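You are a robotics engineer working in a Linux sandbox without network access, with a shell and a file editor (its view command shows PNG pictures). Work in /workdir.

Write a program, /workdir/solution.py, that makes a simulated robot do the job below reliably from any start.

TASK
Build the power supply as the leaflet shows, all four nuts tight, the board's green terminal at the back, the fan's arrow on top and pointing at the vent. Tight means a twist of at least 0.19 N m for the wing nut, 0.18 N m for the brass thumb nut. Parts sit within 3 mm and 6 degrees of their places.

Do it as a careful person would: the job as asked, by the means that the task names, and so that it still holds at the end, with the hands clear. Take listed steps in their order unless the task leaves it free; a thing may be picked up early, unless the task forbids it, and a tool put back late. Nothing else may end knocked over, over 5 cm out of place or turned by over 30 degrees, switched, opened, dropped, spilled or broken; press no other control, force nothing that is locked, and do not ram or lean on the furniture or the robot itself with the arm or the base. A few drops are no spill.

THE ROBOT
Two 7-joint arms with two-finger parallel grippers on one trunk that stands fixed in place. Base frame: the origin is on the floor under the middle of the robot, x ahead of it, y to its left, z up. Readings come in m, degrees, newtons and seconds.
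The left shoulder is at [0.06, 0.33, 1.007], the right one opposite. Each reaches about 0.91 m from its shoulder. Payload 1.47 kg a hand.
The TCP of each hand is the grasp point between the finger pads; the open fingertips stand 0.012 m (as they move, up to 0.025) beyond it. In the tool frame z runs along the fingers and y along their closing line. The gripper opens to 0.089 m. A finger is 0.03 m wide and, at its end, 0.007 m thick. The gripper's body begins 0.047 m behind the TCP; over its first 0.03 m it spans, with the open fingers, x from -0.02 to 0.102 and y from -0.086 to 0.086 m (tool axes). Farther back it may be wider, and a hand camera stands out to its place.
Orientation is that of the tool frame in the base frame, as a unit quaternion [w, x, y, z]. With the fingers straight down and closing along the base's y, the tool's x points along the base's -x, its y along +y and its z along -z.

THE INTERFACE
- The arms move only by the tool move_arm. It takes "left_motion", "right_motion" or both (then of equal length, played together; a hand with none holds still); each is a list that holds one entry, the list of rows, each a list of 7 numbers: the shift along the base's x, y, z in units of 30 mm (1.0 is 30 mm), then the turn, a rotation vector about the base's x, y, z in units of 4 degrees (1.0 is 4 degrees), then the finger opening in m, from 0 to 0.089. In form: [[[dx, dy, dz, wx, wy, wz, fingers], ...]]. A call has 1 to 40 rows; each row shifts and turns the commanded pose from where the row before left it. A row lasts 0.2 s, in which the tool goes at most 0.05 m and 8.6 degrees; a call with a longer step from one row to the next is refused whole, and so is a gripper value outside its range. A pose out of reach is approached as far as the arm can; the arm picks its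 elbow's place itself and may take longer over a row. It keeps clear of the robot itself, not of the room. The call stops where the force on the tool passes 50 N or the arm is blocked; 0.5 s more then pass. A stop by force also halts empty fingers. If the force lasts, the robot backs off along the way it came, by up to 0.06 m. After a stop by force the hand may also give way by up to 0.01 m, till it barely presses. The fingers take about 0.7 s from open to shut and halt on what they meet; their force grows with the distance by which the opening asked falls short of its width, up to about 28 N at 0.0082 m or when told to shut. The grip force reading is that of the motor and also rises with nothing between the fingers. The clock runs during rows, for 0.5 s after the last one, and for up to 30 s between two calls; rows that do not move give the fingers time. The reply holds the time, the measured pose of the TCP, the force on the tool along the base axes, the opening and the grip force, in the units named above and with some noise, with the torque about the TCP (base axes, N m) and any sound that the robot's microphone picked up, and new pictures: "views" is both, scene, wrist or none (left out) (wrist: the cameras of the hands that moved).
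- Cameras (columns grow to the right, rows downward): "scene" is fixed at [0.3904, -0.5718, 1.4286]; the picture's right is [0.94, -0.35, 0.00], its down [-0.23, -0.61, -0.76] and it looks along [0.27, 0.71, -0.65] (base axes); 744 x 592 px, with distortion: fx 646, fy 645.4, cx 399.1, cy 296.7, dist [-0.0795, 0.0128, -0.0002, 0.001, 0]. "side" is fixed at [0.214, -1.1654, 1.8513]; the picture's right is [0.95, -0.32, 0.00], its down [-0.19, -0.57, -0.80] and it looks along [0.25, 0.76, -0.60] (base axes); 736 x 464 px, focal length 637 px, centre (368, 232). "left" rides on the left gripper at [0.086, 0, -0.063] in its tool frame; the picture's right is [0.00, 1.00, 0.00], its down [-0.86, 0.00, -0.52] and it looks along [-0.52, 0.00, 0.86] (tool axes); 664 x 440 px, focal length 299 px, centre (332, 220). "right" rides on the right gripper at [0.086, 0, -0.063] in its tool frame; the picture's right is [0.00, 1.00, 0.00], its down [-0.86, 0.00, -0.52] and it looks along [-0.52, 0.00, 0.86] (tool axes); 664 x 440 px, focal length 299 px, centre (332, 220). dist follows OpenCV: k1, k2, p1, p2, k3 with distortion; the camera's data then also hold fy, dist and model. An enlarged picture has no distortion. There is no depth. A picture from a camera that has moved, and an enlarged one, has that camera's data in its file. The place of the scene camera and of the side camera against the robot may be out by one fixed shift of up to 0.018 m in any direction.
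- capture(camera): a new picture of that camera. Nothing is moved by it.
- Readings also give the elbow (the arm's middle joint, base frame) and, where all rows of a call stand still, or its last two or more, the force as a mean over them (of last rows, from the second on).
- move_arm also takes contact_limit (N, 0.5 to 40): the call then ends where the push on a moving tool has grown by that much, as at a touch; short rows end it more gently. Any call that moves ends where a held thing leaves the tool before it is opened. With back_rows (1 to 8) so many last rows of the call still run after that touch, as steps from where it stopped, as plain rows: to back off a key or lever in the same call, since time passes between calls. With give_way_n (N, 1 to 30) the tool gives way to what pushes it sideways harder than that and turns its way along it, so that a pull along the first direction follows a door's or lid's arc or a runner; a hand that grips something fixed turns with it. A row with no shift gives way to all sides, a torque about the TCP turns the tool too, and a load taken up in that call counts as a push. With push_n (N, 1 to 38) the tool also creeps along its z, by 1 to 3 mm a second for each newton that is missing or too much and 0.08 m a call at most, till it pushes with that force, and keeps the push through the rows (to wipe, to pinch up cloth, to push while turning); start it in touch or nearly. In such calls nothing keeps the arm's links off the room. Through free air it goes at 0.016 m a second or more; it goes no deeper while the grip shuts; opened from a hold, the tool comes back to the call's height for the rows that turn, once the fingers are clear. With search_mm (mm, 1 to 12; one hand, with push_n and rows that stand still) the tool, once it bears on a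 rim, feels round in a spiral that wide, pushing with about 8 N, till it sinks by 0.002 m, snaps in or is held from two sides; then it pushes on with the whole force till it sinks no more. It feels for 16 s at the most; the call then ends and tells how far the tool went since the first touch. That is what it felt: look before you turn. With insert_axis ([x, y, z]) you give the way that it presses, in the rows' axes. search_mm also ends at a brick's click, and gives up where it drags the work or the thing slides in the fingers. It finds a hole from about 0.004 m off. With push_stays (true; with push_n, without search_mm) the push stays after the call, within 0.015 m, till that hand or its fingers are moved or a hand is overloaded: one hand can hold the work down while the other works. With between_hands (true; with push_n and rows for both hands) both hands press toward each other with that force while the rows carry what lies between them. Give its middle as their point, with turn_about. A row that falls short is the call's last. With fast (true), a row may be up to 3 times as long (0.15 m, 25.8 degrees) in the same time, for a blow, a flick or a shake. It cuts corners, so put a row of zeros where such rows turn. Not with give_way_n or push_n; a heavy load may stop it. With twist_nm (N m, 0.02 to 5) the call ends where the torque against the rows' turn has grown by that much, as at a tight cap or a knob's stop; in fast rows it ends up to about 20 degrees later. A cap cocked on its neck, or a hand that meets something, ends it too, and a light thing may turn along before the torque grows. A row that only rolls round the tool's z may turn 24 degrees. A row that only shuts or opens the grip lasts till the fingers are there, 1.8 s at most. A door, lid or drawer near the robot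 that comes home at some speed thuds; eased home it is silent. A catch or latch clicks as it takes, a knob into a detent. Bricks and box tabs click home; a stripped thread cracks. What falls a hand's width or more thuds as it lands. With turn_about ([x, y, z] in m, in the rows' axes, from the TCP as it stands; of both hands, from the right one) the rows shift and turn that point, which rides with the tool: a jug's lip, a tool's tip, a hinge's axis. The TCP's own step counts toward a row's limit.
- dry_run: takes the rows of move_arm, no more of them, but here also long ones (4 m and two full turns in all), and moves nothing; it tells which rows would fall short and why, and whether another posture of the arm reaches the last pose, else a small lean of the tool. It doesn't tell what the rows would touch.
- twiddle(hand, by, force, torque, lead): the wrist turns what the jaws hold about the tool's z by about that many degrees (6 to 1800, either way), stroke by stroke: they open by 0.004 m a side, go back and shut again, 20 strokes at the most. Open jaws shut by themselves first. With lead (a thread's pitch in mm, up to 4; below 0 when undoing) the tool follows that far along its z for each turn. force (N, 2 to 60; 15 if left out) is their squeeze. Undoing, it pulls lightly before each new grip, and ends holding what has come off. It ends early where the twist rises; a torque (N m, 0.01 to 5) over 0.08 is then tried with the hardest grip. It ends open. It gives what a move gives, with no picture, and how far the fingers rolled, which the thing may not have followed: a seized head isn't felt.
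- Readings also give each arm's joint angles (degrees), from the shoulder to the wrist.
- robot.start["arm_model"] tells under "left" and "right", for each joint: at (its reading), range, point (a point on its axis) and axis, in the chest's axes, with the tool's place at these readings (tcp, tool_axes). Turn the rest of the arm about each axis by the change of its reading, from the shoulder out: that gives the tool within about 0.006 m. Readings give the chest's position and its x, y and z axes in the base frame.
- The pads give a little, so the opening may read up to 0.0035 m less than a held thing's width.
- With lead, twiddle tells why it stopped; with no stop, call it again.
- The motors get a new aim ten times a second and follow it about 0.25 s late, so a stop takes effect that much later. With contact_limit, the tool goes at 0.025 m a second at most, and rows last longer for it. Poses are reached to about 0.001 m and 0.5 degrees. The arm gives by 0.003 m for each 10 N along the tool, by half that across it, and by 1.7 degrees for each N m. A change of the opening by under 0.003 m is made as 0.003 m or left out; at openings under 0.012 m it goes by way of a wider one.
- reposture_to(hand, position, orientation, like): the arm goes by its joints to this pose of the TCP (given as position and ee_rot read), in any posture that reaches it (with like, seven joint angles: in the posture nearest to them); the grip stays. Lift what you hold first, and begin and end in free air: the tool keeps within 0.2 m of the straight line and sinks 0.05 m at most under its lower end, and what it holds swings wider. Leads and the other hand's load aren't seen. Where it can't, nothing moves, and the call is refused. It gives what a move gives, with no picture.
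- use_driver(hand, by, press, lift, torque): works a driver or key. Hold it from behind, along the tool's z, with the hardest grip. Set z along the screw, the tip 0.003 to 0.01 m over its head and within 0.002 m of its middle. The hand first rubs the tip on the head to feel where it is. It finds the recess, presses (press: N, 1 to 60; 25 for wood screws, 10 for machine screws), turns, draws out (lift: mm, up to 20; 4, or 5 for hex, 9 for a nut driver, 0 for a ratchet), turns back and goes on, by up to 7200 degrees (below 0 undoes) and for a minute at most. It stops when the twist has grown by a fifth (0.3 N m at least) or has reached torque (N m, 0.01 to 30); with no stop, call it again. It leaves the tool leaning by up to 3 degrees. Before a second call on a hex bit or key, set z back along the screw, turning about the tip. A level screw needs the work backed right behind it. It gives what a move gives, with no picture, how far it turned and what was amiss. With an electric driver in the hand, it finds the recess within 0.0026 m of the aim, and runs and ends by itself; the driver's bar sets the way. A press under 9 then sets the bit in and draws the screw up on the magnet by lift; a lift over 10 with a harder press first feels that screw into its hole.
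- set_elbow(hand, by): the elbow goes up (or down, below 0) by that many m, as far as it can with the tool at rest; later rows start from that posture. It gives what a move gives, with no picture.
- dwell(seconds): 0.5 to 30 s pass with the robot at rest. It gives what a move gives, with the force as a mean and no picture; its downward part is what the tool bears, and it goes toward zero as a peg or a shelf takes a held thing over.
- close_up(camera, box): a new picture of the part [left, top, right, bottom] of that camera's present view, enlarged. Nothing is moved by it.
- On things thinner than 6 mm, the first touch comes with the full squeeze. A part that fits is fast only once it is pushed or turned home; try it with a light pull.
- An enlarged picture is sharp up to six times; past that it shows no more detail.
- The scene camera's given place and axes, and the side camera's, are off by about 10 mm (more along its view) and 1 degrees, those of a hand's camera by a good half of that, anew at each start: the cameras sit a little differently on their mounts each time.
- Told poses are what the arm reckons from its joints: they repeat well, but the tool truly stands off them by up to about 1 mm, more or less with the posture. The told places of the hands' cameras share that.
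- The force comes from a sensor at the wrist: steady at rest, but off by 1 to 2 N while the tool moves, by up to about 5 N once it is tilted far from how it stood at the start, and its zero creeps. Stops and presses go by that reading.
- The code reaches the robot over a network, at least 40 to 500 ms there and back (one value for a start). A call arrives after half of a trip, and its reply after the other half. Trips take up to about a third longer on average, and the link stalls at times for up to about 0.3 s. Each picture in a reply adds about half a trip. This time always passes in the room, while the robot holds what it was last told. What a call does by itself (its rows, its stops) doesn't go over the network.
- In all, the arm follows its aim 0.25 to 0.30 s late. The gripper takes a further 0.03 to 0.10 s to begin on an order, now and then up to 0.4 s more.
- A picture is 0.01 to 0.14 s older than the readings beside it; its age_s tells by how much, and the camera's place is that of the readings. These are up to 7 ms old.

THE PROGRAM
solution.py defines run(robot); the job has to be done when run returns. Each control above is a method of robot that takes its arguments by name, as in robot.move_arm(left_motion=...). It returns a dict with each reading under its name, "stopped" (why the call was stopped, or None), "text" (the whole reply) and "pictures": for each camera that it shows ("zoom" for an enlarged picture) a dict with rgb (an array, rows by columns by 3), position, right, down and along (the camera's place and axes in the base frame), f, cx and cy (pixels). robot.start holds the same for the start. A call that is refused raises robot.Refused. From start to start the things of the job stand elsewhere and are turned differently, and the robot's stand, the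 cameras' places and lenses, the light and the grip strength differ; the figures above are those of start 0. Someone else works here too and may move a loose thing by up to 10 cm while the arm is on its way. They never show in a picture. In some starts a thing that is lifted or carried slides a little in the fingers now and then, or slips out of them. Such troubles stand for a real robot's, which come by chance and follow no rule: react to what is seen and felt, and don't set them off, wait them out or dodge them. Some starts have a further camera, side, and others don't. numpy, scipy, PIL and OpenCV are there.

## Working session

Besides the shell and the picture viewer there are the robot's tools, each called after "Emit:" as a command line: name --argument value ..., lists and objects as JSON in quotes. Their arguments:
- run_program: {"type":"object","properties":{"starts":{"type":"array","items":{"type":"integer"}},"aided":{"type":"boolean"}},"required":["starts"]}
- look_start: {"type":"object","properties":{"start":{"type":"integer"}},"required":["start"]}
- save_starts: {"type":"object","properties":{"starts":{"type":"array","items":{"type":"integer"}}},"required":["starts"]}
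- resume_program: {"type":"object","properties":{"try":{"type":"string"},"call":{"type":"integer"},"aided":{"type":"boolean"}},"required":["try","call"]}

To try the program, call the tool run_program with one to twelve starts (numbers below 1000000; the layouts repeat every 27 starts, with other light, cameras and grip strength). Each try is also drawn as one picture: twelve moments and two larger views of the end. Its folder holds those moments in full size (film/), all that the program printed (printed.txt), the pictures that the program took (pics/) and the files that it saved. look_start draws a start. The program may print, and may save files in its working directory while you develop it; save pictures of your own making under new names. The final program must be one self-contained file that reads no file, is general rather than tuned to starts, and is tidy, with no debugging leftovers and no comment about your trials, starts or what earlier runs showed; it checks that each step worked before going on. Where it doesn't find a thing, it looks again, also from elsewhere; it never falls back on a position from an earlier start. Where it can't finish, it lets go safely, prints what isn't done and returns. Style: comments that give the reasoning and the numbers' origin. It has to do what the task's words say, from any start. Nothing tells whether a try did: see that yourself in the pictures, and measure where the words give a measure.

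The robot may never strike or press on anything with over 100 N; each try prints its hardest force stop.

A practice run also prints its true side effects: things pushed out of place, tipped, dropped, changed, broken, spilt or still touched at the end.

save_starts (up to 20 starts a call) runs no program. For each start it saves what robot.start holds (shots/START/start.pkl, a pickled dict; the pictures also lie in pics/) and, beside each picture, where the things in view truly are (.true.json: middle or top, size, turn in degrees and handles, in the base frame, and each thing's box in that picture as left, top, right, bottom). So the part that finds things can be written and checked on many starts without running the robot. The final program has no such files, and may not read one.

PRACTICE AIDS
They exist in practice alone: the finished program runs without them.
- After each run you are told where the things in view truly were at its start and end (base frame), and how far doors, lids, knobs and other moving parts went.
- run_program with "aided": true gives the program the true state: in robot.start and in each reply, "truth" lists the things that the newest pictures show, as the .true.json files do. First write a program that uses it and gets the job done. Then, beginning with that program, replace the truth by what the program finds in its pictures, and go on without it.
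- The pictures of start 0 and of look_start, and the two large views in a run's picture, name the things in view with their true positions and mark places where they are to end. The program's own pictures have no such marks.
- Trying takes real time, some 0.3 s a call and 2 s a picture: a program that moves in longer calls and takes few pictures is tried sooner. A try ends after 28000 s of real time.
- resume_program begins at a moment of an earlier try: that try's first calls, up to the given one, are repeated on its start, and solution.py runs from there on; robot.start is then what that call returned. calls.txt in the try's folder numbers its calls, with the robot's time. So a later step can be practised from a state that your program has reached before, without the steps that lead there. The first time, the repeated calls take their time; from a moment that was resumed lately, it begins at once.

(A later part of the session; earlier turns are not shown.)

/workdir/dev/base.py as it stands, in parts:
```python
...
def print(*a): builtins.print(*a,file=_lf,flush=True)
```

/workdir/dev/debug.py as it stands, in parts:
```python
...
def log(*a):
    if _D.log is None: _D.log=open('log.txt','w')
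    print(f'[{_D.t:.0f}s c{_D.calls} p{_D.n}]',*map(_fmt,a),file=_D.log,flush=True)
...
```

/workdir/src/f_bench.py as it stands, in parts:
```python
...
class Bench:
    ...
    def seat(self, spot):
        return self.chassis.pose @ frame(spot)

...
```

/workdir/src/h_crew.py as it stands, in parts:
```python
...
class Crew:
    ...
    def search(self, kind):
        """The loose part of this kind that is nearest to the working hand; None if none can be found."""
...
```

```bash
cd /workdir && cat src/h_crew.py src/j_screw.py
```

```text
# ---------------------------------------------------------------------------
# Getting about and looking.
# ---------------------------------------------------------------------------

class Crew:
    """Both arms at the bench. One works while the other waits at its side."""

    def __init__(self, robot):
        self.arms = [Arm(robot, 'right'), Arm(robot, 'left')]
        self.bench, self.working = None, None
        # A second look is never taken from the same place, where it would be fooled in the same way.
        self.asides = itertools.cycle(ring(45, 0, corners=5)[[0, 2, 4, 1, 3]])

    # Getting about

    @staticmethod
    def raised(arm, pose, level):
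        """The pose at that level or higher, drawn in as far as the arm's reach demands."""
        pose = frame(Z * max(level - pose[2, 3], 0)) @ pose
        while arm.spare_reach(pose) < 6:
            pose = frame((arm.shoulder - pose[:3, 3]) * (0.005, 0.005, 0)) @ pose
        return pose

    def gate(self, arm, pose):
        """A high pose in front of the leaflet, from which the arm can swing freely."""
        behind = placed(inv(self.bench.pose), pose[:3, 3])[1]
        place = pose[:3, 3] - max(behind, 0) * self.bench.pose[:3, 1]
        return self.raised(arm, frame(place) @ aimed(arm.bearing(place) + arm.lean_and_spin(pose)[1], 15), 950)

    def cross(self, arm, goal, load=None):
        """Up, across and down in straight lines, no higher than needed."""
        relief = self.bench.relief(self.bench.bodies())
        points = np.vstack([*hand_points(round(arm.width), round(arm.width))] + ([] if load is None else [load]))
        for level in range(760, 1100, 15):
            corners = [self.raised(arm, pose, level) for pose in (arm.aim, goal)]
            if relief.intrusion(points, np.array(arm.way(*corners, 12, 5)), 10).max() < -8:
                break
        way = [arm.aim]
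        for corner in (*corners, goal):
            if not np.allclose(corner, way[-1]):
                # The motors lag, so a row's rest keeps them from cutting the corner.
                way += arm.way(way[-1], corner, 45 if load is None else 25) + [corner]
        if stopped := arm.play(way[1:]):
            raise Trouble(f'the {arm.side} arm was stopped: {stopped}')

    def travel(self, arm, goal):
        """Takes the empty hand to the goal. A long way is made by the joints, which keeps the elbow up."""
        if self.working not in (None, arm):
            self.park(self.working)
        self.working = arm
        if len(arm.way(arm.aim, goal)) > 4:
            self.cross(arm, self.gate(arm, arm.aim))
            arm.swing(self.gate(arm, goal))
        self.cross(arm, goal)
        if not arm.at(goal, 5):
            arm.aim = arm.pose
            raise Trouble(f'the {arm.side} arm fell short')

    def park(self, arm):
        place = np.array([400, 470 * np.sign(arm.shoulder[1]), 1030])
        if self.bench:
            self.cross(arm, self.gate(arm, arm.aim))
        if not arm.swing(frame(place) @ aimed(arm.bearing(place), 20)):
            raise Trouble(f'the {arm.side} arm cannot get out of the way')
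        self.working = None

    def hover(self, arm, tool, least, load=None):
        """The pose over the tool pose, by the least height or more, at which the hand and its load are clear."""
        points = np.vstack(hand_points(OPEN, OPEN) if load is None else [*hand_points(*[round(arm.width)] * 2), load])
        height = self.bench.relief(self.bench.bodies()).intrusion(points, tool, 10) + 10
        return self.raised(arm, tool, tool[2, 3] + max(height, least))

    def overlook(self, point, distance):
        """Brings a camera over the point, that of the working arm if it is near enough. Returns its arm."""
        for arm in sorted(self.arms, key=lambda arm: norm(point - arm.shoulder) - 100 * (arm is self.working)):
            square = azimuth(self.bench.pose[:3, 1]) - arm.bearing(point)
            if (pose := arm.vantage(point, distance, square)) is not None:
                self.travel(arm, pose)
                return arm
        raise Trouble('neither camera can get there')

    # Looking

    def find_chassis(self):
        """Finds the chassis, and with its help measures how each camera sits on its hand."""
        right, left = self.arms
        self.park(left)
        for side in (0, 200, -200):
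            right.swing(right.vantage(np.array([620, side, FLOOR_Z]), 420, -20))
            first, = right.look(None)
            trials = [slide(CHASSIS, [frame((x, y, FLOOR_Z), yaw * Z) for yaw in range(-126, -53, 4)], first, 85)[:1]
                      for x in (620, 740) for y in range(side - 240, side + 241, 120)]
            pose = max(sum(trials, []), key=lambda trial: trial[0])[1]
            chassis = Estimate(pose, (30, 30, 0.2), (0.02, 0.02, 10), CHASSIS)
            if self.calibrate(right, chassis, 60, [first]):
                break
        else:
            raise Trouble('the chassis is nowhere to be seen')
        self.bench = Bench(Estimate(chassis.pose, (0.4, 0.4, 0.1), (0.02, 0.02, 0.1), CHASSIS))
        self.park(right)
        if not any(self.calibrate(left, self.bench.chassis, spin, []) for spin in (-60, -20, 20)):
            raise Trouble('the left camera cannot be calibrated')
        self.working = left

    @staticmethod
    def calibrate(arm, chassis, spin, earlier):
        pose = arm.vantage(chassis.pose[:3, 3], 230, spin)
        if pose is None or not arm.swing(pose):
            return False
        views = arm.look(None, (placed(pose, 10 * Z), 45))
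        calibrate(views)
        fit([chassis], [(chassis, view) for view in earlier], (12, 6, 3))
        share = calibrate(earlier + views, chassis)
        log('cal', arm.side, share, agreement(chassis, views[:1])[0], pv(inv(CAMERA_MOUNT) @ arm.mount.pose), pv(chassis.pose))  #DEV
        return share > 0.5 and agreement(chassis, views[:1])[0] > 0.55

    def find_leaflet(self):
        """The leaflet stands close behind the mat, and the hands must not knock it over."""
        bench = self.bench
        for side in (0, 120, -120):
            view, = self.overlook(bench.point(side, 130), 420).look(None)
            poses = [frame((0, 180, TABLE_Z - FLOOR_Z), (0, 0, yaw)) for yaw in range(-24, 25, 2)]
            trials = [Estimate(pose, (20, 20, 2), (0.5, 0.5, 4), LEAFLET)
                      for _, pose in slide(LEAFLET, bench.pose @ poses, view, 170)[:3]]
            for trial in trials:
                fit([trial], [(trial, view)], (12, 6, 3, 2))
                trial.share = agreement(trial, [view])[0]
            bench.leaflet = [max(trials + bench.leaflet, key=lambda trial: trial.share)]
            log('leaflet', bench.leaflet[0].share, pv(inv(bench.pose) @ bench.leaflet[0].pose))  #DEV
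            snap(view, bench.leaflet, 'leaflet')  #DEV
            if bench.leaflet[0].share > 0.4:
                return

    def examine(self, arm, point, kinds, span, guesses=(), stray=None):
        """Takes an enlarged picture of the point and notes the part that lies there, if any.

        stray: a kind of which one may have fallen, and may lean on something in any attitude.
        """
        radius = max(kind.shape.radius for kind in kinds) + span
        view, = arm.look((point, radius), screens=self.bench.screens())
        part = self.bench.recognise(view, point, kinds, span, guesses)
        if not part and stray in kinds:
            part = self.bench.recognise(view, point, [stray], span, anyhow=True)
        if part and not self.bench.add(part):
            part = None
        if part and part.kind is FAN:
            part.views = [view]
        for b in self.bench.last_trials[:1]: log('examine', bool(part), b.kind.name, b.share, b.evidence, placed(inv(self.bench.chassis.pose), b.middle), 'tilt', angle_between(Z, b.pose[:3, 2]), b.raised, vs_truth(b.kind, b.middle) if part else ''); snap(view, [b], f'{bool(part)} {b.kind.name} {b.share:.2f}')  #DEV
        return part

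    def scan(self, point, distance, stray):
        """Looks down on the bench round the point and examines whatever stands out from the ground."""
        bench, arm = self.bench, self.overlook(point, distance)
        view, = arm.look(None)
        snap(view, [], 'scan')  #DEV
        for group, span, misses in ((LARGE, 35, 2), (SMALL, 12, 3)):
            kinds, tried = [kind for kind in group if sum(part.kind is kind for part in bench.fitted) < KIT[kind]], []
            while kinds and misses:
                grid, odd = bench.oddities(view, large=group is LARGE)
                odd[~view.inside(view.project(grid)[0], 1.2 * span * view.f / distance + 10)] = 0
                odd[norm(grid - point, axis=-1) > 0.7 * distance] = 0
                for spot in tried:
                    odd[norm(grid - spot, axis=-1) < 1.5 * span] = 0
                if odd.max() < (0.1 if stray in group else 0.22):
                    break
                tried.append(grid.reshape(-1, 3)[odd.argmax()])
                misses -= not self.examine(arm, tried[-1], kinds, span, stray=stray)
        for part in bench.doubtful():
            if bench.missing(part.kind) < 0:
                bench.loose.remove(part)

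    def survey(self, distance=340, outward=0, stray=None):
        """Scans the whole bench, out along one row and back along the other, or until the stray kind is complete."""
        stations = [(110, 40), (330, 40), (310, -120), (100, -120)]
        stations += [(-x, y) for x, y in reversed(stations)]
        # Begin on the side of the arm that is at work.
        side = 1 if self.working is self.arms[0] else -1
        for x, y in stations:
            if not stray or self.bench.missing(stray) > 0:
                with attempt():
                    self.scan(self.bench.point(side * (x + np.sign(x) * outward), y, -10), distance, stray)

    def comb(self, kind, place, reach):
        """Examines the chassis piece by piece round the place, since a scan is blind to what lies on fitted parts."""
        points = placed(self.bench.chassis.pose, box(range(-110, 111, 55), (-35, 35), (15,)))
        for point in sorted(points, key=lambda point: norm(point - place)):
            if self.bench.missing(kind) > 0 and norm(point - place) < reach:
                self.examine(self.overlook(point + next(self.asides) / 2, 260), point, [kind], 33, stray=kind)

    def search(self, kind):
        """The loose part of this kind that is nearest to the working hand; None if none can be found."""
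        bench = self.bench
        # Whatever has gone from sight may still be in the hand's way.
        while bench.lost:
            stray, place = bench.lost.pop()
            if bench.missing(stray) > 0:
                self.scan(place + next(self.asides), 280, stray)
                self.comb(stray, place, 100)
        for distance, outward in ((300, 0), (290, 70), (320, -50)):
            if not any(part.kind is kind for part in bench.loose):
                if outward:
                    # It may have been taken for something else, so start afresh, from other places.
                    bench.loose.clear()
                    self.survey(distance + 40, outward / 2)
                self.survey(distance, outward, kind)
                self.comb(kind, bench.point(0, 0), np.inf)
        return min((part for part in bench.loose if part.kind is kind), default=None,
                   key=lambda part: norm(part.middle - self.working.aim[:3, 3]))

    def read_fan(self, fan):
        """Looks at one narrow side of the fan after another till it is clear where its arrow is."""
        normals = [(fan.pose @ roll)[:3, 2] for roll in FAN_ROLLS]
        for normal in sorted((normal for normal in normals if abs(normal[2]) < 0.7), key=lambda normal: normal[0]):
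            if read_arrow(fan):
                break
            for arm in sorted(self.arms, key=lambda arm: arm is not self.working):
                # An upright hand looks back at a far side, a hand that is tipped forward looks on at a near one.
                spin = wrapped(azimuth(normal) - arm.bearing(fan.middle))
                spin, tilts = (spin, (5, 15)) if abs(spin) < 110 else (wrapped(spin + 180), (70, 62))
                if (pose := arm.vantage(fan.middle, 240, spin, tilts)) is not None:
                    self.travel(arm, self.hover(arm, pose, 0))
                    fan.views += arm.look((fan.middle, 60), screens=self.bench.screens())
                    snap(fan.views[-1], [fan], 'round')  #DEV
                    break
        read_arrow(fan)
        log('arrow', fan.votes, pv(fan.pose))  #DEV


# ---------------------------------------------------------------------------
# Screwing the nuts down.
# ---------------------------------------------------------------------------

# The task asks for 0.18 and 0.19 N m, and a reading is good to 0.02. A full grip slips on a thumb nut at 0.2 to 0.3.
SLIGHT_TWIST, ENOUGH_TWIST, FULL_TWIST = 0.08, 0.21, 0.3


class Spanner:
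    """A hand that turns one nut in strokes. Angles count clockwise from the start of a stroke."""

    def __init__(self, strokes, nut, axis):
        self.arm, self.tool, self.length = strokes.arm, strokes.tool, strokes.length
        self.kind, self.axis, self.opening = nut.kind, axis, strokes.width + 2 * nut.kind.sweep
        self.angle, self.height = strokes.angle if nut.kind.fold else 0, nut.height

    def pose(self, angle):
        return frame(Z * max(self.height, 0)) @ turned_about(self.axis, -angle * Z) @ self.tool

    def arc(self, by, pitch):
        """Rows that turn by this much. One that only rolls the tool may turn 24 degrees, any other 8.6."""
        rolling = self.tool[2, 2] < -0.9999 and norm(self.tool[:2, 3] - self.axis[:2]) < 1
        count = 1 + int(abs(by) / (23 if rolling else 8.4))
        for _ in range(count):
            self.angle += by / count
            self.height -= pitch * by / count / 360
            yield self.pose(self.angle)

    def turn(self, by, **limits):
        """Turns the nut and follows it down its thread, whose pitch is 1 mm."""
        halfway = self.angle + by / 2
        stopped = self.arm.play(list(self.arc(by, 1)), **limits)
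        if stopped:
            angle = halfway - turn_of(self.arm.pose @ inv(self.pose(halfway)))[2]
            self.angle, self.height = angle, self.height + (self.angle - angle) / 360
        return stopped

    def take_anew(self):
        """Opens, goes back to where the nut can be gripped again and shuts."""
        arm = self.arm
        # The robot's own aim sinks a little each time that the fingers let go.
        arm.aim = frame(0.5 * Z * (arm.pose - arm.aim)[2, 3]) @ arm.aim
        rows = [arm.aim] * (2 if self.kind.fold else 1) + list(self.arc(-min(self.angle, self.length), 0))
        if arm.play(rows + rows[-1:] * 2, [self.opening] * (len(rows) + 1) + [0]) or arm.width < 1:
            raise Trouble(f'the fingers lost the {self.kind.name}')

    def run_down(self, height):
        """Turns the free-running nut quickly, down to this height or till it resists."""
        # With a leaning tool, the force's error of 2 N shows as a twist that grows along the stroke.
        limit = 0.17 + 0.012 * angle_between(self.tool[:3, 2], -Z)
        while self.height > height + 0.01:
            if self.angle > self.length - 0.1:
                self.take_anew()
            if self.turn(min(self.length - self.angle, 360 * (self.height - height)), twist_nm=limit):
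                log('RESISTS', self.height)  #DEV
                return

    def tighten(self):
        """Turns on in steps, for two turns at most, till the nut is tight. Returns the greatest twist."""
        arm = self.arm
        if not self.kind.fold:
            self.take_anew()
        arm.grip(arm.width + 10)
        zero = np.mean([arm.twist] + [arm.call('dwell', seconds=0.5) or arm.twist for _ in range(2)])
        arm.grip(0)
        twists, lowest = [0], self.height - 2
        # The jaws slip round a thumb nut, biting hardest every 30 degrees; 25 steps under load pass two such places.
        while max(twists) < FULL_TWIST and self.height > lowest and np.sum(np.array(twists) > SLIGHT_TWIST) < 25:
            near = max(twists[-6:]) > SLIGHT_TWIST
            end = self.length + OVERRUN * bool(self.kind.fold and near)
            if self.angle > end - 0.1:
                # Wings under load lag behind the jaws, so it takes a new look to grip them again.
                if self.kind.fold and end % 90:
                    break
                self.take_anew()
            # On its seat, the twist grows by about 0.013 N m a degree.
            self.turn(min(2 if near else 15, end - self.angle))
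            twist = arm.twist - zero
            if twist > max(*twists, ENOUGH_TWIST):
                arm.call('dwell', seconds=0.5)
                twist = (twist + arm.twist - zero) / 2
            twists.append(twist)
        log('tighten', self.kind.name, 'grip', arm.read('gripper_force'), arm.width, 'height', self.height, 'max', max(twists), 'n', len(twists), *(round(100 * t) for t in twists[-40:]))  #DEV
        return max(twists)


class Builder(Fitter):
    """Does the whole job."""

    def look_at_nut(self, nut, spot):
        """Brings the nut's pose and height up to date. Returns whether it is on its stud."""
        self.bench.follow_chassis(self.working.look(None, screens=self.bench.screens()))
        if seen := self.seated(nut.kind, spot):
            nut.pose, nut.height = seen.pose, seen.height
        return bool(seen)

    def spanner_for(self, nut, spot, arms, last):
        """Brings a hand over the nut, ready to turn it."""
        seat = self.bench.seat(spot)
        if not (strokes := plan_strokes(self.bench, arms, nut, seat, last)):
            raise Trouble(f'no hand can turn the {nut.kind.name}')
        spanner = Spanner(strokes, nut, seat[:3, 3])
        log('strokes', strokes.arm.side, strokes.length, strokes.cost, 'tilt', tilt_of(strokes.tool), 'angle', spanner.angle)  #DEV
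        self.travel(spanner.arm, self.hover(spanner.arm, spanner.pose(spanner.length / 2), 30))
        return spanner

    def work(self, spanner, counted):
        """Grips the nut, turns it and lets go. Returns the greatest twist."""
        arm, kind, tool = spanner.arm, spanner.kind, spanner.pose(spanner.angle)
        arm.glide(frame(Z * (arm.aim - tool)[2, 3]) @ tool, spanner.opening, rest=3)
        try:
            if self.lower(arm, tool, Z, 6) > 2.5:
                raise Trouble(f'the fingers landed on the {kind.name}')
            arm.grip(0)
            # A hand that leans far holds only one wing well, so it leaves the tightening to a stroke of its own.
            if counted and kind.fold and spanner.length == 90 and spanner.height > 1:
                spanner.run_down(0.02)
                return SLIGHT_TWIST
            spanner.run_down(0.1 if counted else 1)
            twist = spanner.tighten()  #DEV
            return overtighten(spanner) or twist  #DEV
            return spanner.tighten()
        finally:
            self.withdraw(arm, spanner.opening)

    def screw(self, nut, spot):
        """Screws a started nut down. Returns whether it is tight on its seat; None if it has left its stud."""
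        # Counting the turns tells what is left of the thread; pictures tell it only to a millimetre.
        left = nut.kind.thread - FIRST_TURN / 360
        for _ in range(7):
            with attempt():
                arm = self.spanner_for(nut, spot, self.arms, left == 0).arm
                if not self.look_at_nut(nut, spot):
                    return None
                if counted := left is not None:
                    nut.height = left
                spanner, left = self.spanner_for(nut, spot, [arm], left == 0), None
                twist = self.work(spanner, counted)
                if not self.look_at_nut(nut, spot):
                    return None
                if twist >= SLIGHT_TWIST and nut.height < 2.5:
                    if twist > ENOUGH_TWIST + 0.05 * bool(nut.kind.fold):
                        return True
                    left = 0
        return False

    def do_step(self, kind, spot):
        """Fits one part. Returns False for a nut that is on its stud but could not be tightened."""
        for _ in range(3):
            part = self.fit_part(kind, spot)
            checkpoint(self, kind.name)  #DEV
            tight = not kind.thread or self.screw(part, spot)
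            if tight is not None:
                return tight
            self.bench.fitted.remove(part)
            self.bench.lost.append((kind, part.middle))
        raise Trouble(f'the {kind.name} does not stay on its stud')
```

```bash
cd /workdir && cat > dev/stat.py <<'E'
import glob,re,sys,collections,numpy as np
held=collections.defaultdict(list); seat=collections.defaultdict(list)
for f in sorted(glob.glob('/workdir/runs/0[12][0-9]_*/log.txt')):
    n=int(f.split('/')[-2][:3])
    if n<17 or n==20: continue
    g=None
    for l in open(f):
        m=re.search(r'\] grip (.*?) (\d+) ([\d.]+) ([\d.]+) \[(.*?)\] \[(.*?)\]',l)
        if m: g=m
        m=re.search(r'held TRUE\[(.*?)\] t(\d+)',l)
        if m and g: held[g.group(1)].append((f.split('/')[-2],l[:22],int(g.group(2)),float(g.group(3)),float(g.group(4)),np.array(g.group(5).split(),float),np.array(m.group(1).split(),float),int(m.group(2))))
        m=re.search(r'\] seated (.*?) ([\d.]+) \[(.*?)\] yaw \S+ TRUE\[(.*?)\] t(\d+)',l)
        if m: seat[m.group(1)].append((f.split('/')[-2],l[:22],float(m.group(2)),np.array(m.group(3).split(),float),np.array(m.group(4).split(),float),int(m.group(5))))
for k,v in held.items():
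    e=np.array([np.hypot(*x[6][:2]) for x in v]); z=np.array([x[6][2] for x in v])
    print(k,len(v),'xy err pct',np.percentile(e,[50,90,98,100]).round(1),'z',np.percentile(z,[0,2,10,50,90,98,100]).round(1),'alt hyp',sum(x[2]>0 for x in v))
    if k in sys.argv[1:]:
        for x in v:
            if x[2]>0 or np.hypot(*x[6][:2])>1.3: print('   ',x[0],x[1],x[2:5],x[5].round(1),x[6].round(1),x[7])
for k,v in seat.items():
    good=[x[2] for x in v if np.hypot(*x[4][:2])<3 and (x[5]<7 or x[5]>173) and x[4][2]<(8 if 'nut' in k else 3)]
    bad=[x[2] for x in v if not(np.hypot(*x[4][:2])<3 and (x[5]<7 or x[5]>173) and x[4][2]<(8 if 'nut' in k else 3))]
    print('seated',k,len(good),np.percentile(good,[0,2,10,25,50]).round(2) if good else '','bad',len(bad),sorted(bad)[-6:])
E
mv dev/stat.py dev/stats1.py; python dev/stats1.py 'steel disc' 'rubber pad'
```

```text
spacer 220 xy err pct [0.6 1.1 1.5 2. ] z [-2.  -1.4 -0.7  0.   0.6  1.2  1.3] alt hyp 7
thumb nut 119 xy err pct [0.8 1.5 1.9 2.1] z [-0.9 -0.6 -0.1  0.7  1.8  2.6  5.7] alt hyp 17
fan 69 xy err pct [0.7 1.5 1.9 4.2] z [-1.2 -0.7 -0.3  0.4  1.2  2.4 10.7] alt hyp 14
board 49 xy err pct [0.5 1.  1.4 1.5] z [-1.9 -1.8 -1.4 -0.7  0.   0.5  0.5] alt hyp 2
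rubber pad 90 xy err pct [0.5 1.  1.4 1.6] z [-0.6 -0.5 -0.3  0.1  0.9  1.5  1.7] alt hyp 1
    017_start138 [1041s c584 p120] held (0, 0.92, 0.92) [-0.   0.   0.2] [ 0.2 -1.4  0. ] 2
    017_start138 [1079s c608 p123] held (4, 0.82, 0.75) [-2.2 -0.   5.3] [ 0.1 -0.6 -0.2] 3
    017_start145 [856s c466 p67] held T (0, 0.91, 0.91) [-0.2 -0.1  0. ] [-0.7 -1.1 -0.1] 0
    018_start188 [1223s c701 p159] held (0, 0.78, 0.78) [-0.9 -0.   0.6] [-0.4 -1.5  0.6] 1
    019_start203 [1048s c644 p124] held (0, 0.81, 0.81) [-0.2  0.  -0.2] [-0.5 -1.3 -0.3] 1
transformer 82 xy err pct [0.6 1.1 1.3 1.6] z [-0.9 -0.7 -0.5 -0.   0.6  0.9  1.3] alt hyp 3
steel disc 109 xy err pct [0.6 1.3 1.8 3.3] z [-1.5 -1.4 -0.6  0.2  1.1  3.2  5. ] alt hyp 12
    017_start138 [1236s c704 p140] held (0, 0.85, 0.85) [-0.7 -0.1 -0.2] [ 0.2 -1.4 -0.7] 1
    017_start145 [1024s c563 p80] held  (0, 0.92, 0.92) [-0.2  0.  -0. ] [-0.4 -1.3 -0.5] 1
    017_start145 [1062s c590 p83] held  (0, 0.83, 0.83) [-0.6  0.   0.7] [-0.7 -1.1  0.8] 1
    017_start24 [1205s c710 p83] held  (0, 0.92, 0.92) [-0.6  0.   0.2] [0.6 1.3 0.7] 0
    018_start164 [1083s c614 p98] held  (2, 0.96, 0.9) [-0.  -0.1  0.3] [0.2 0.5 0.1] 1
    018_start166 [1119s c655 p96] held  (11, 0.92, 0.89) [ 0.9  0.  -0.4] [-0.9 -0.  -1.5] 1
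    018_start168 [899s c571 p90] held T (4, 0.88, 0.84) [-2.8  0.5  2.5] [1.3 0.8 2.9] 0
    018_start168 [910s c581 p91] held T (0, 0.87, 0.87) [ 0.1  0.  -0.1] [1.3 0.2 3.2] 1
    018_start168 [960s c622 p96] held T (4, 0.89, 0.88) [-2.6  0.5  2.2] [1.6 0.2 2.4] 0
    018_start168 [968s c630 p97] held T (0, 0.89, 0.89) [ 0.3 -0.1 -0.3] [1.3 0.2 2.4] 2
    018_start177 [1098s c577 p85] held  (2, 0.91, 0.85) [-0.   0.1  0.1] [-0.7  0.3 -0.2] 2
    018_start188 [1356s c778 p168] held (17, 0.92, 0.73) [ 2.9  0.2 -8.7] [ 0.9 -1.2  2.1] 1
    018_start188 [1406s c816 p174] held (0, 0.91, 0.91) [-0.5 -0.   0.7] [-1.  -1.7  0.4] 1
    018_start188 [1443s c840 p177] held (9, 0.85, 0.63) [ 2.5  0.3 -6. ] [ 2.2 -2.5  5. ] 0
    018_start188 [1455s c850 p179] held (11, 0.95, 0.89) [ 2.6 -0.2 -4.1] [-1.  -1.   0.2] 1
    019_start189 [1204s c615 p85] held  (0, 0.88, 0.88) [-0.3  0.2  0.7] [0.7 1.1 0.8] 1
    019_start190 [754s c434 p103] held  (2, 0.97, 0.89) [ 1.2 -0.2  0.4] [-0.2  0.2 -0.9] 0
    021_start247 [1121s c703 p99] held  (2, 0.74, 0.66) [ 0.2 -0.2  1.5] [ 0.2 -0.1  1.2] 1
    021_start250 [1477s c807 p138] held (24, 0.88, 0.79) [-0.7 -0.   0.1] [-0.2  0.1 -0.7] 2
    021_start250 [1511s c829 p141] held (0, 0.88, 0.88) [-1.   0.3  0.3] [0.5 1.6 0.5] 1
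    021_start268 [1007s c559 p106] held (4, 0.84, 0.75) [-3.5  0.2  3.4] [ 1.6 -0.8  4.5] 1
wing nut 237 xy err pct [ 0.6  1.3  1.9 14.3] z [-16.7  -1.3  -0.7  -0.1   0.6   1.2   2.8] alt hyp 14
seated spacer 172 [0.54 0.58 0.67 0.75 0.84] bad 28 [0.08, 0.08, 0.09, 0.09, 0.1, 0.13]
seated board 41 [0.87 0.89 0.89 0.9  0.92] bad 3 [0.02, 0.05, 0.05]
seated thumb nut 239 [0.24 0.56 0.69 0.74 0.8 ] bad 3 [0.1, 0.12, 0.15]
seated rubber pad 80 [0.82 0.84 0.93 0.97 0.97] bad 0 []
seated transformer 80 [0.81 0.82 0.84 0.86 0.87] bad 0 []
seated steel disc 75 [0.7  0.8  0.9  0.92 0.96] bad 179 [0.53, 0.54, 0.55, 0.57, 0.67, 0.76]
seated wing nut 209 [0.61 0.64 0.69 0.74 0.78] bad 10 [0.11, 0.16, 0.68, 0.7, 0.73, 0.74]
seated fan 32 [0.51 0.52 0.6  0.62 0.68] bad 3 [0.1, 0.13, 0.31]
```

```bash
cd /workdir && cat src/c_vision.py | sed -n 1,200p; sed -n 1,75p src/b_models.py
```

```text
# ---------------------------------------------------------------------------
# Vision: shapes are laid over the pictures and moved until their edges agree.
# ---------------------------------------------------------------------------

# The hand camera in its tool frame, from the robot's description.
CAMERA_MOUNT = np.array([[0, -0.8562, -0.5166, 86], [1, 0, 0, 0], [0, -0.5166, 0.8562, -63], [0, 0, 0, 1]])


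class Estimate:
    """A pose to be fitted, with the spread (mm, degrees; along the outer axes) of what is known beforehand."""

    def __init__(self, pose, shift, turn, shape=None):
        self.pose, self.prior, self.shape = pose.copy(), pose.copy(), shape
        self.spread = np.r_[np.broadcast_to(shift, 3), np.broadcast_to(turn, 3)]

    def stiffness(self):
        weighted = np.kron(np.eye(2), self.pose[:3, :3]) / self.spread[:, None]
        return weighted.T @ weighted


class View:
    """A hand camera's picture. The camera stands at tool @ slack @ mount."""

    def __init__(self, picture, tool, slack, mount, screens):
        self.rgb, self.f = picture['rgb'], picture['f']
        # Pixel centres lie half a pixel inside the picture's edges.
        self.centre = np.array([picture['cx'], picture['cy']]) - 0.5
        self.size = np.array(self.rgb.shape[1::-1])
        self.tool, self.slack, self.mount, self.screens = tool, slack, mount, screens
        # Brass on wood differs in colour more than in shade, and dim pictures have weak edges: boost both.
        grey = self.rgb.mean(-1, keepdims=True, dtype=np.float32)
        self.vivid = (grey + 1.8 * (self.rgb - grey)) * np.float32(np.clip(110 / (np.median(grey) + 1), 1, 2))
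        self.levels = {}

    @property
    def camera(self):
        return self.tool @ self.slack.pose @ self.mount.pose

    def project(self, points):
        local = placed(inv(self.camera), points)
        depth = np.maximum(local[..., 2], 1)
        return self.centre + self.f * local[..., :2] / depth[..., None], depth

    def on_level(self, pixels, z):
        """Where the rays through these pixels meet the level plane at that height."""
        camera = self.camera
        rays = (np.asarray(pixels) - self.centre) / self.f @ camera[:3, :2].T + camera[:3, 2]
        return camera[:3, 3] + rays * (z - camera[2, 3]) / rays[..., 2:]

    def inside(self, pixels, margin=3):
        return ((pixels > margin) & (pixels < self.size - 1 - margin)).all(axis=-1)

    def blurred(self, stride):
        octave = int(np.log2(max(stride, 1)) + 0.5)
        if octave not in self.levels:
            self.levels[octave] = cv2.GaussianBlur(self.vivid, (0, 0), 0.7 * 2 ** octave)
        return self.levels[octave]

    def riding(self):
        """The same view in the tool frame, for things that move with the hand."""
        view = copy.copy(self)
        view.tool, view.slack, view.screens = np.eye(4), Estimate(np.eye(4), 0, 0), [(self.screens[0][0], np.eye(4))]
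        return view

    def shows(self, points, shape, pose):
        """Which of these points of a shape are in the picture and not behind anything else."""
        world, eye = placed(pose, points), self.camera[:3, 3]
        pixels, depth = self.project(world)
        keep = self.inside(pixels) & (depth > 20)
        for screen, screen_pose in self.screens:
            if screen is not shape or norm(screen_pose[:3, 3] - pose[:3, 3]) > shape.radius:
                into = inv(screen_pose)
                enters, leaves = screen.crossings(placed(into, world[keep]), placed(into, eye), 0.7)
                keep[keep] = ~(np.maximum(enters, 0) < leaves).any(axis=1)
        return keep

    def contour(self, shape, pose):
        """The shape's edge points that are in sight, with what is needed to compare them with the picture."""
        index, outline = shape.contour(placed(inv(pose), self.camera[:3, 3]))
        keep = self.shows(shape.points[index], shape, pose)
        index, outline = index[keep], outline[keep]
        world = placed(pose, shape.points[index])
        pixels, depth = self.project(world)
        along = self.project(world + shape.strides[index] @ pose[:3, :3].T)[0] - pixels
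        outward = self.project(world + (shape.left + shape.right)[index] @ pose[:3, :3].T)[0] - pixels
        length = norm(along, axis=1) + 1e-9
        normals = along[:, ::-1] * (1, -1) / length[:, None]
        normals[(normals * outward).sum(1) < 0] *= -1
        # An edge between two faces of one colour may not show, so it counts less than the outline.
        return SimpleNamespace(points=shape.points[index], pixels=pixels, normals=normals, scale=depth / self.f,
                               black=shape.on_black[index], weights=length * depth / self.f * (0.5 + 0.5 * outline))

    def match(self, body, reach):
        """Pairs each edge point of the body with the likeliest edge within reach (mm) along its normal."""
        edge = self.contour(body.shape, body.pose)
        count = len(edge.points)
        if count < 5:
            return None
        edge.reach = max(reach / np.median(edge.scale), 1.5)
        stride = max(1.0, edge.reach / 6)
        half = int(np.ceil(edge.reach / stride)) + 2
        steps = np.arange(-half, half + 1) * stride
        across = edge.normals[:, None, None] * steps[:, None]
        along = (edge.normals[:, ::-1] * (1, -1))[:, None, None] * (np.arange(-1, 2) * stride)[:, None, None]
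        grid = (edge.pixels[:, None, None] + across + along).astype(np.float32).reshape(count, -1, 2)
        patch = cv2.remap(self.blurred(stride), grid, None, cv2.INTER_LINEAR, borderMode=cv2.BORDER_REPLICATE)
        patch = patch.reshape(count, 3, -1, 3)
        change = (patch[:, :, 2:] - patch[:, :, :-2]).mean(1)
        rise = norm(change, axis=-1) * ((change.sum(-1) > 0) | ~edge.black[:, None])
        drift = norm(patch[:, 2, 2:-2] - patch[:, 0, 2:-2], axis=-1)
        before, peak, after = rise[:, :-2], rise[:, 1:-1], rise[:, 2:]
        # Grain gives steps of a few grey levels; a true edge is stronger and runs along the model's.
        clarity = np.clip((peak - 1.5 * drift - 4) / 12, 0, 1) * (peak >= before) * (peak >= after)
        merit = clarity * peak ** 0.4 * np.exp(-(steps[2:-2] / edge.reach) ** 2)
        best = np.arange(count), merit.argmax(axis=1)
        between = (before - after)[best] / np.minimum(2 * (before + after - 2 * peak)[best], -1e-3)
        edge.offsets = steps[2:-2][best[1]] + np.clip(between, -0.5, 0.5) * stride
        edge.found = edge.pixels + edge.normals * edge.offsets[:, None]
        edge.clarity = clarity[best]
        edge.confirmed = edge.clarity * np.exp(-(edge.offsets / edge.reach) ** 2)
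        return edge


def fit(unknowns, sightings, reaches=(3, 1.5, 0.8, 0.4)):
    """Moves the unknown estimates till the edges of each (body, view) agree: robust Gauss-Newton."""
    for reach in reaches:
        matches = [(body, view, match) for body, view in sightings if (match := view.match(body, reach))]
        for _ in range(3):
            stiffness = block_diag(*(e.stiffness() for e in unknowns))
            strays = [inv(e.pose) @ e.prior for e in unknowns]
            pull = stiffness @ np.concatenate([np.r_[s[:3, 3], turn_of(s)] for s in strays])
            for body, view, match in matches:
                world = placed(body.pose, match.points)
                pixels, depth = view.project(world)
                normals = match.normals
                misses = ((match.found - pixels) * normals).sum(1)
                # The direction in space, per pixel, in which each point must move to cross its edge.
                slopes = np.c_[normals, -((pixels - view.centre) * normals).sum(1) / view.f]
                slopes = slopes @ view.camera[:3, :3].T * (view.f / depth)[:, None]
                frames = {body: (body.pose, 1), view.mount: (view.camera, -1),
                          view.slack: (view.tool @ view.slack.pose, -1)}
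                jacobian = np.zeros((len(world), len(unknowns), 6))
                for i, unknown in enumerate(unknowns):
                    if unknown in frames:
                        pose, sign = frames[unknown]
                        twists = np.radians(np.cross(world - pose[:3, 3], slopes))
                        jacobian[:, i] = sign * np.c_[slopes @ pose[:3, :3], twists @ pose[:3, :3]]
                jacobian = jacobian.reshape(len(world), -1)
                # Edges are good to 0.4 px and the model to 0.15 mm; errors stay alike over some 5 mm of edge.
                variance = 0.4 ** 2 + (0.15 / match.scale) ** 2
                weights = match.clarity * match.weights / 5 / variance
                weights = weights / (1 + (3 * misses / match.reach) ** 2)
                stiffness += jacobian.T @ (jacobian * weights[:, None])
                pull += jacobian.T @ (misses * weights)
            for unknown, step in zip(unknowns, np.linalg.solve(stiffness, pull).reshape(-1, 6)):
                unknown.pose = unknown.pose @ frame(step[:3], step[3:])


def agreement(body, views):
    """The share of the body's edges in sight that the pictures confirm, and the length in sight (mm)."""
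    confirmed = total = 0.0
    for view in views:
        if match := view.match(body, 0.6):
            confirmed += match.weights @ match.confirmed
            total += match.weights.sum()
    return confirmed / (total + 1e-6), total


def weakest_agreement(body, view):
    """The least share confirmed among the edges that run any one way; lines on the bench confirm only one way."""
    match = view.match(body, 0.6)
    weights = match.weights * (ring(1, 0)[:, :2] @ match.normals.T) ** 2
    return (weights @ match.confirmed / (weights.sum(1) + 1e-6)).min()


def slide(shape, poses, view, span):
    """Slides each pose level by up to span, to where the picture's edges run most like its own; best first."""
    middle = placed(poses[0], shape.middle)
    pixel, depth = view.project(middle)
    # Coarse cells forgive the few degrees between one trial pose and the next.
    cell = max(1.0, min(shape.radius / 12, 4) * view.f / depth)
    scope, body = (int(1.3 * size * view.f / depth / cell) + 2 for size in (span, shape.radius))
    half = scope + body
    warp = np.c_[np.eye(2) * cell, pixel - half * cell]
    small = cv2.warpAffine(view.blurred(cell), warp, (2 * half + 1,) * 2, borderMode=cv2.BORDER_REPLICATE,
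                           flags=cv2.INTER_LINEAR | cv2.WARP_INVERSE_MAP)
    # Squaring a gradient drops its sign, so that the three colours can be summed.
    field = (((cv2.Sobel(small, -1, 1, 0) + 1j * cv2.Sobel(small, -1, 0, 1)) / 4) ** 2).sum(-1)
    strength = np.sqrt(abs(field))
    # An edge counts where it is clear, and little beside a stronger one.
    strength = np.clip((strength - 4) / 14, 0, 1) * (strength / cv2.dilate(strength + 1e-6, np.ones((3, 3))))
    directions = np.arange(12)[:, None, None] * np.pi / 6
    responses = strength * np.maximum(np.cos(np.angle(field) - directions), 0) ** 2
    windows = np.lib.stride_tricks.sliding_window_view(np.float32(responses), (2 * scope + 1,) * 2, axis=(1, 2))
    beyond = norm(np.mgrid[-scope:scope + 1, -scope:scope + 1], axis=0) > scope
    results = []
    for pose in poses:
        edge = view.contour(shape, pose)


# ---------------------------------------------------------------------------
# Shapes. Their sizes come from fitting them to enlarged pictures of the kit.
# ---------------------------------------------------------------------------

TABLE_Z, MAT_Z, FLOOR_Z = 740, 752, 760
OPEN = 89

# Chassis frame: origin in the middle of its floor, x toward the vent, y to the back.
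BOLTS = [(-100, 0, 44), (-22, 0, 44)]
THREADED_STUDS = [(84, 46, 23.2), (32, -46, 23.2)]
PLAIN_STUDS = [(32, 46, 20.8), (84, -46, 20.8)]


def chassis_shape():
    walls = [box((-145, -142), (-78, 78), (0, 26)), box((142, 145), (-77, 77), (0, 63.3)),
             box((-145, 145), (-80, -77), (0, 12.6)), box((-145, 145), (77, 80), (0, 26.3))]
    for side in (-1, 1):
        # The fan's guides: a cheek and a lip, each with a lead-in at the top.
        cheek = [box((114, 143), (side * 34.9, side * inner), (z,)) for inner, z in ((31, 0), (31, 31.5), (33, 35.4))]
        lip = [box((114, inner), (side * 34.9, side * 24), (z,)) for inner, z in ((117, 0), (117, 31.5), (115, 35.4))]
        walls += [np.vstack(cheek), np.vstack(lip)]
    studs = [lathe([(3, 0), (3, top - 1.4), (1.9, top)], (x, y), 16)
             for x, y, top in BOLTS + THREADED_STUDS + PLAIN_STUDS]
    return Shape(studs, walls, step=3)


def holes(radius, height):
    return [(ring(radius, 0, corners=20), -Z), (ring(radius, height, corners=20), Z)]


def washer_shape(radius, height, hole):
    return Shape([lathe([(radius, 0), (radius, height)], corners=24 + 12 * int(radius / 12))],
                 outlines=holes(hole, height), step=radius / 7)


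def thumb_nut_shape():
    collar, head = lathe([(7.5, 0), (7.5, 4.5)], corners=24), lathe([(11.9, 4), (11.9, 14)])
    return Shape([collar, head], outlines=holes(3.3, 14))


def wing_nut_shape():
    outline = [(5.2, 1.4), (11.9, 5.2), (17.8, 12.1), (16.9, 17.8), (11, 17.8), (5.2, 7.7)]
    wings = [np.array([(x, side * y, z) for y, z in outline for x in (-1.5, 1.5)]) for side in (-1, 1)]
    return Shape([lathe([(7.05, 0), (7.05, 8.1)], corners=24), *wings], outlines=holes(3.3, 8.1), step=1)


def transformer_shape():
    shoulder = [(23.7 + 6.3 * np.sin(a), 7.9 - 7.9 * np.cos(a)) for a in np.radians([0, 30, 60, 90])]
    body = lathe(shoulder + [(r, 32.2 - z) for r, z in shoulder], corners=48)
    tape = [(ring(30.4, z), ring(1, 0)) for z in (10.2, 22.3)]
    return Shape([body], outlines=holes(3.7, 32.2) + holes(12, 32.2) + tape, step=4)


def board_shape():
    # Of the 2 mm plate only the top face shows edges.
    plate, terminal = box((-35.1, 35.1), (-55.1, 55.1), (1.8, 2)), box((-23, -9), (25, 35), (2, 14))
    cans = [lathe([(10.8, 2), (10.8, 31.5)], (0, y), 24) for y in (-12, 12)]
    marks = [(ring(3.5, 2, (x, y), 20), Z) for x in (-26, 26) for y in (-46, 46)]
    marks += [(ring(8, 31.5, (0, y), 24), Z) for y in (-12, 12)]
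    return Shape([plate, terminal], cans + [box((9, 25), (-36, -24), (2, 9))], marks, step=3)


def fan_shape():
    arrow = [(8, 0), (0.8, 8.4), (0.8, 3.2), (-7.3, 3.2), (-7.3, -3.2), (0.8, -3.2), (0.8, -8.4)]
    label = np.roll(ring(11.5, 10, (0, 30)), 1, axis=1)
    return Shape(black=[box((-10, 10), (-30, 30), (0, 60))],
                 outlines=[(np.c_[arrow, np.full(7, 60)], Z), (label, X)], step=2)


CHASSIS = chassis_shape()
MAT = box((-400, 400), (-200, 110), (MAT_Z - FLOOR_Z,))
TRAY = box((-145, 145), (-80, 80), (0,))
# The leaflet is an A3 sheet that leans back by 30 degrees; its origin is the middle of its foot.
```

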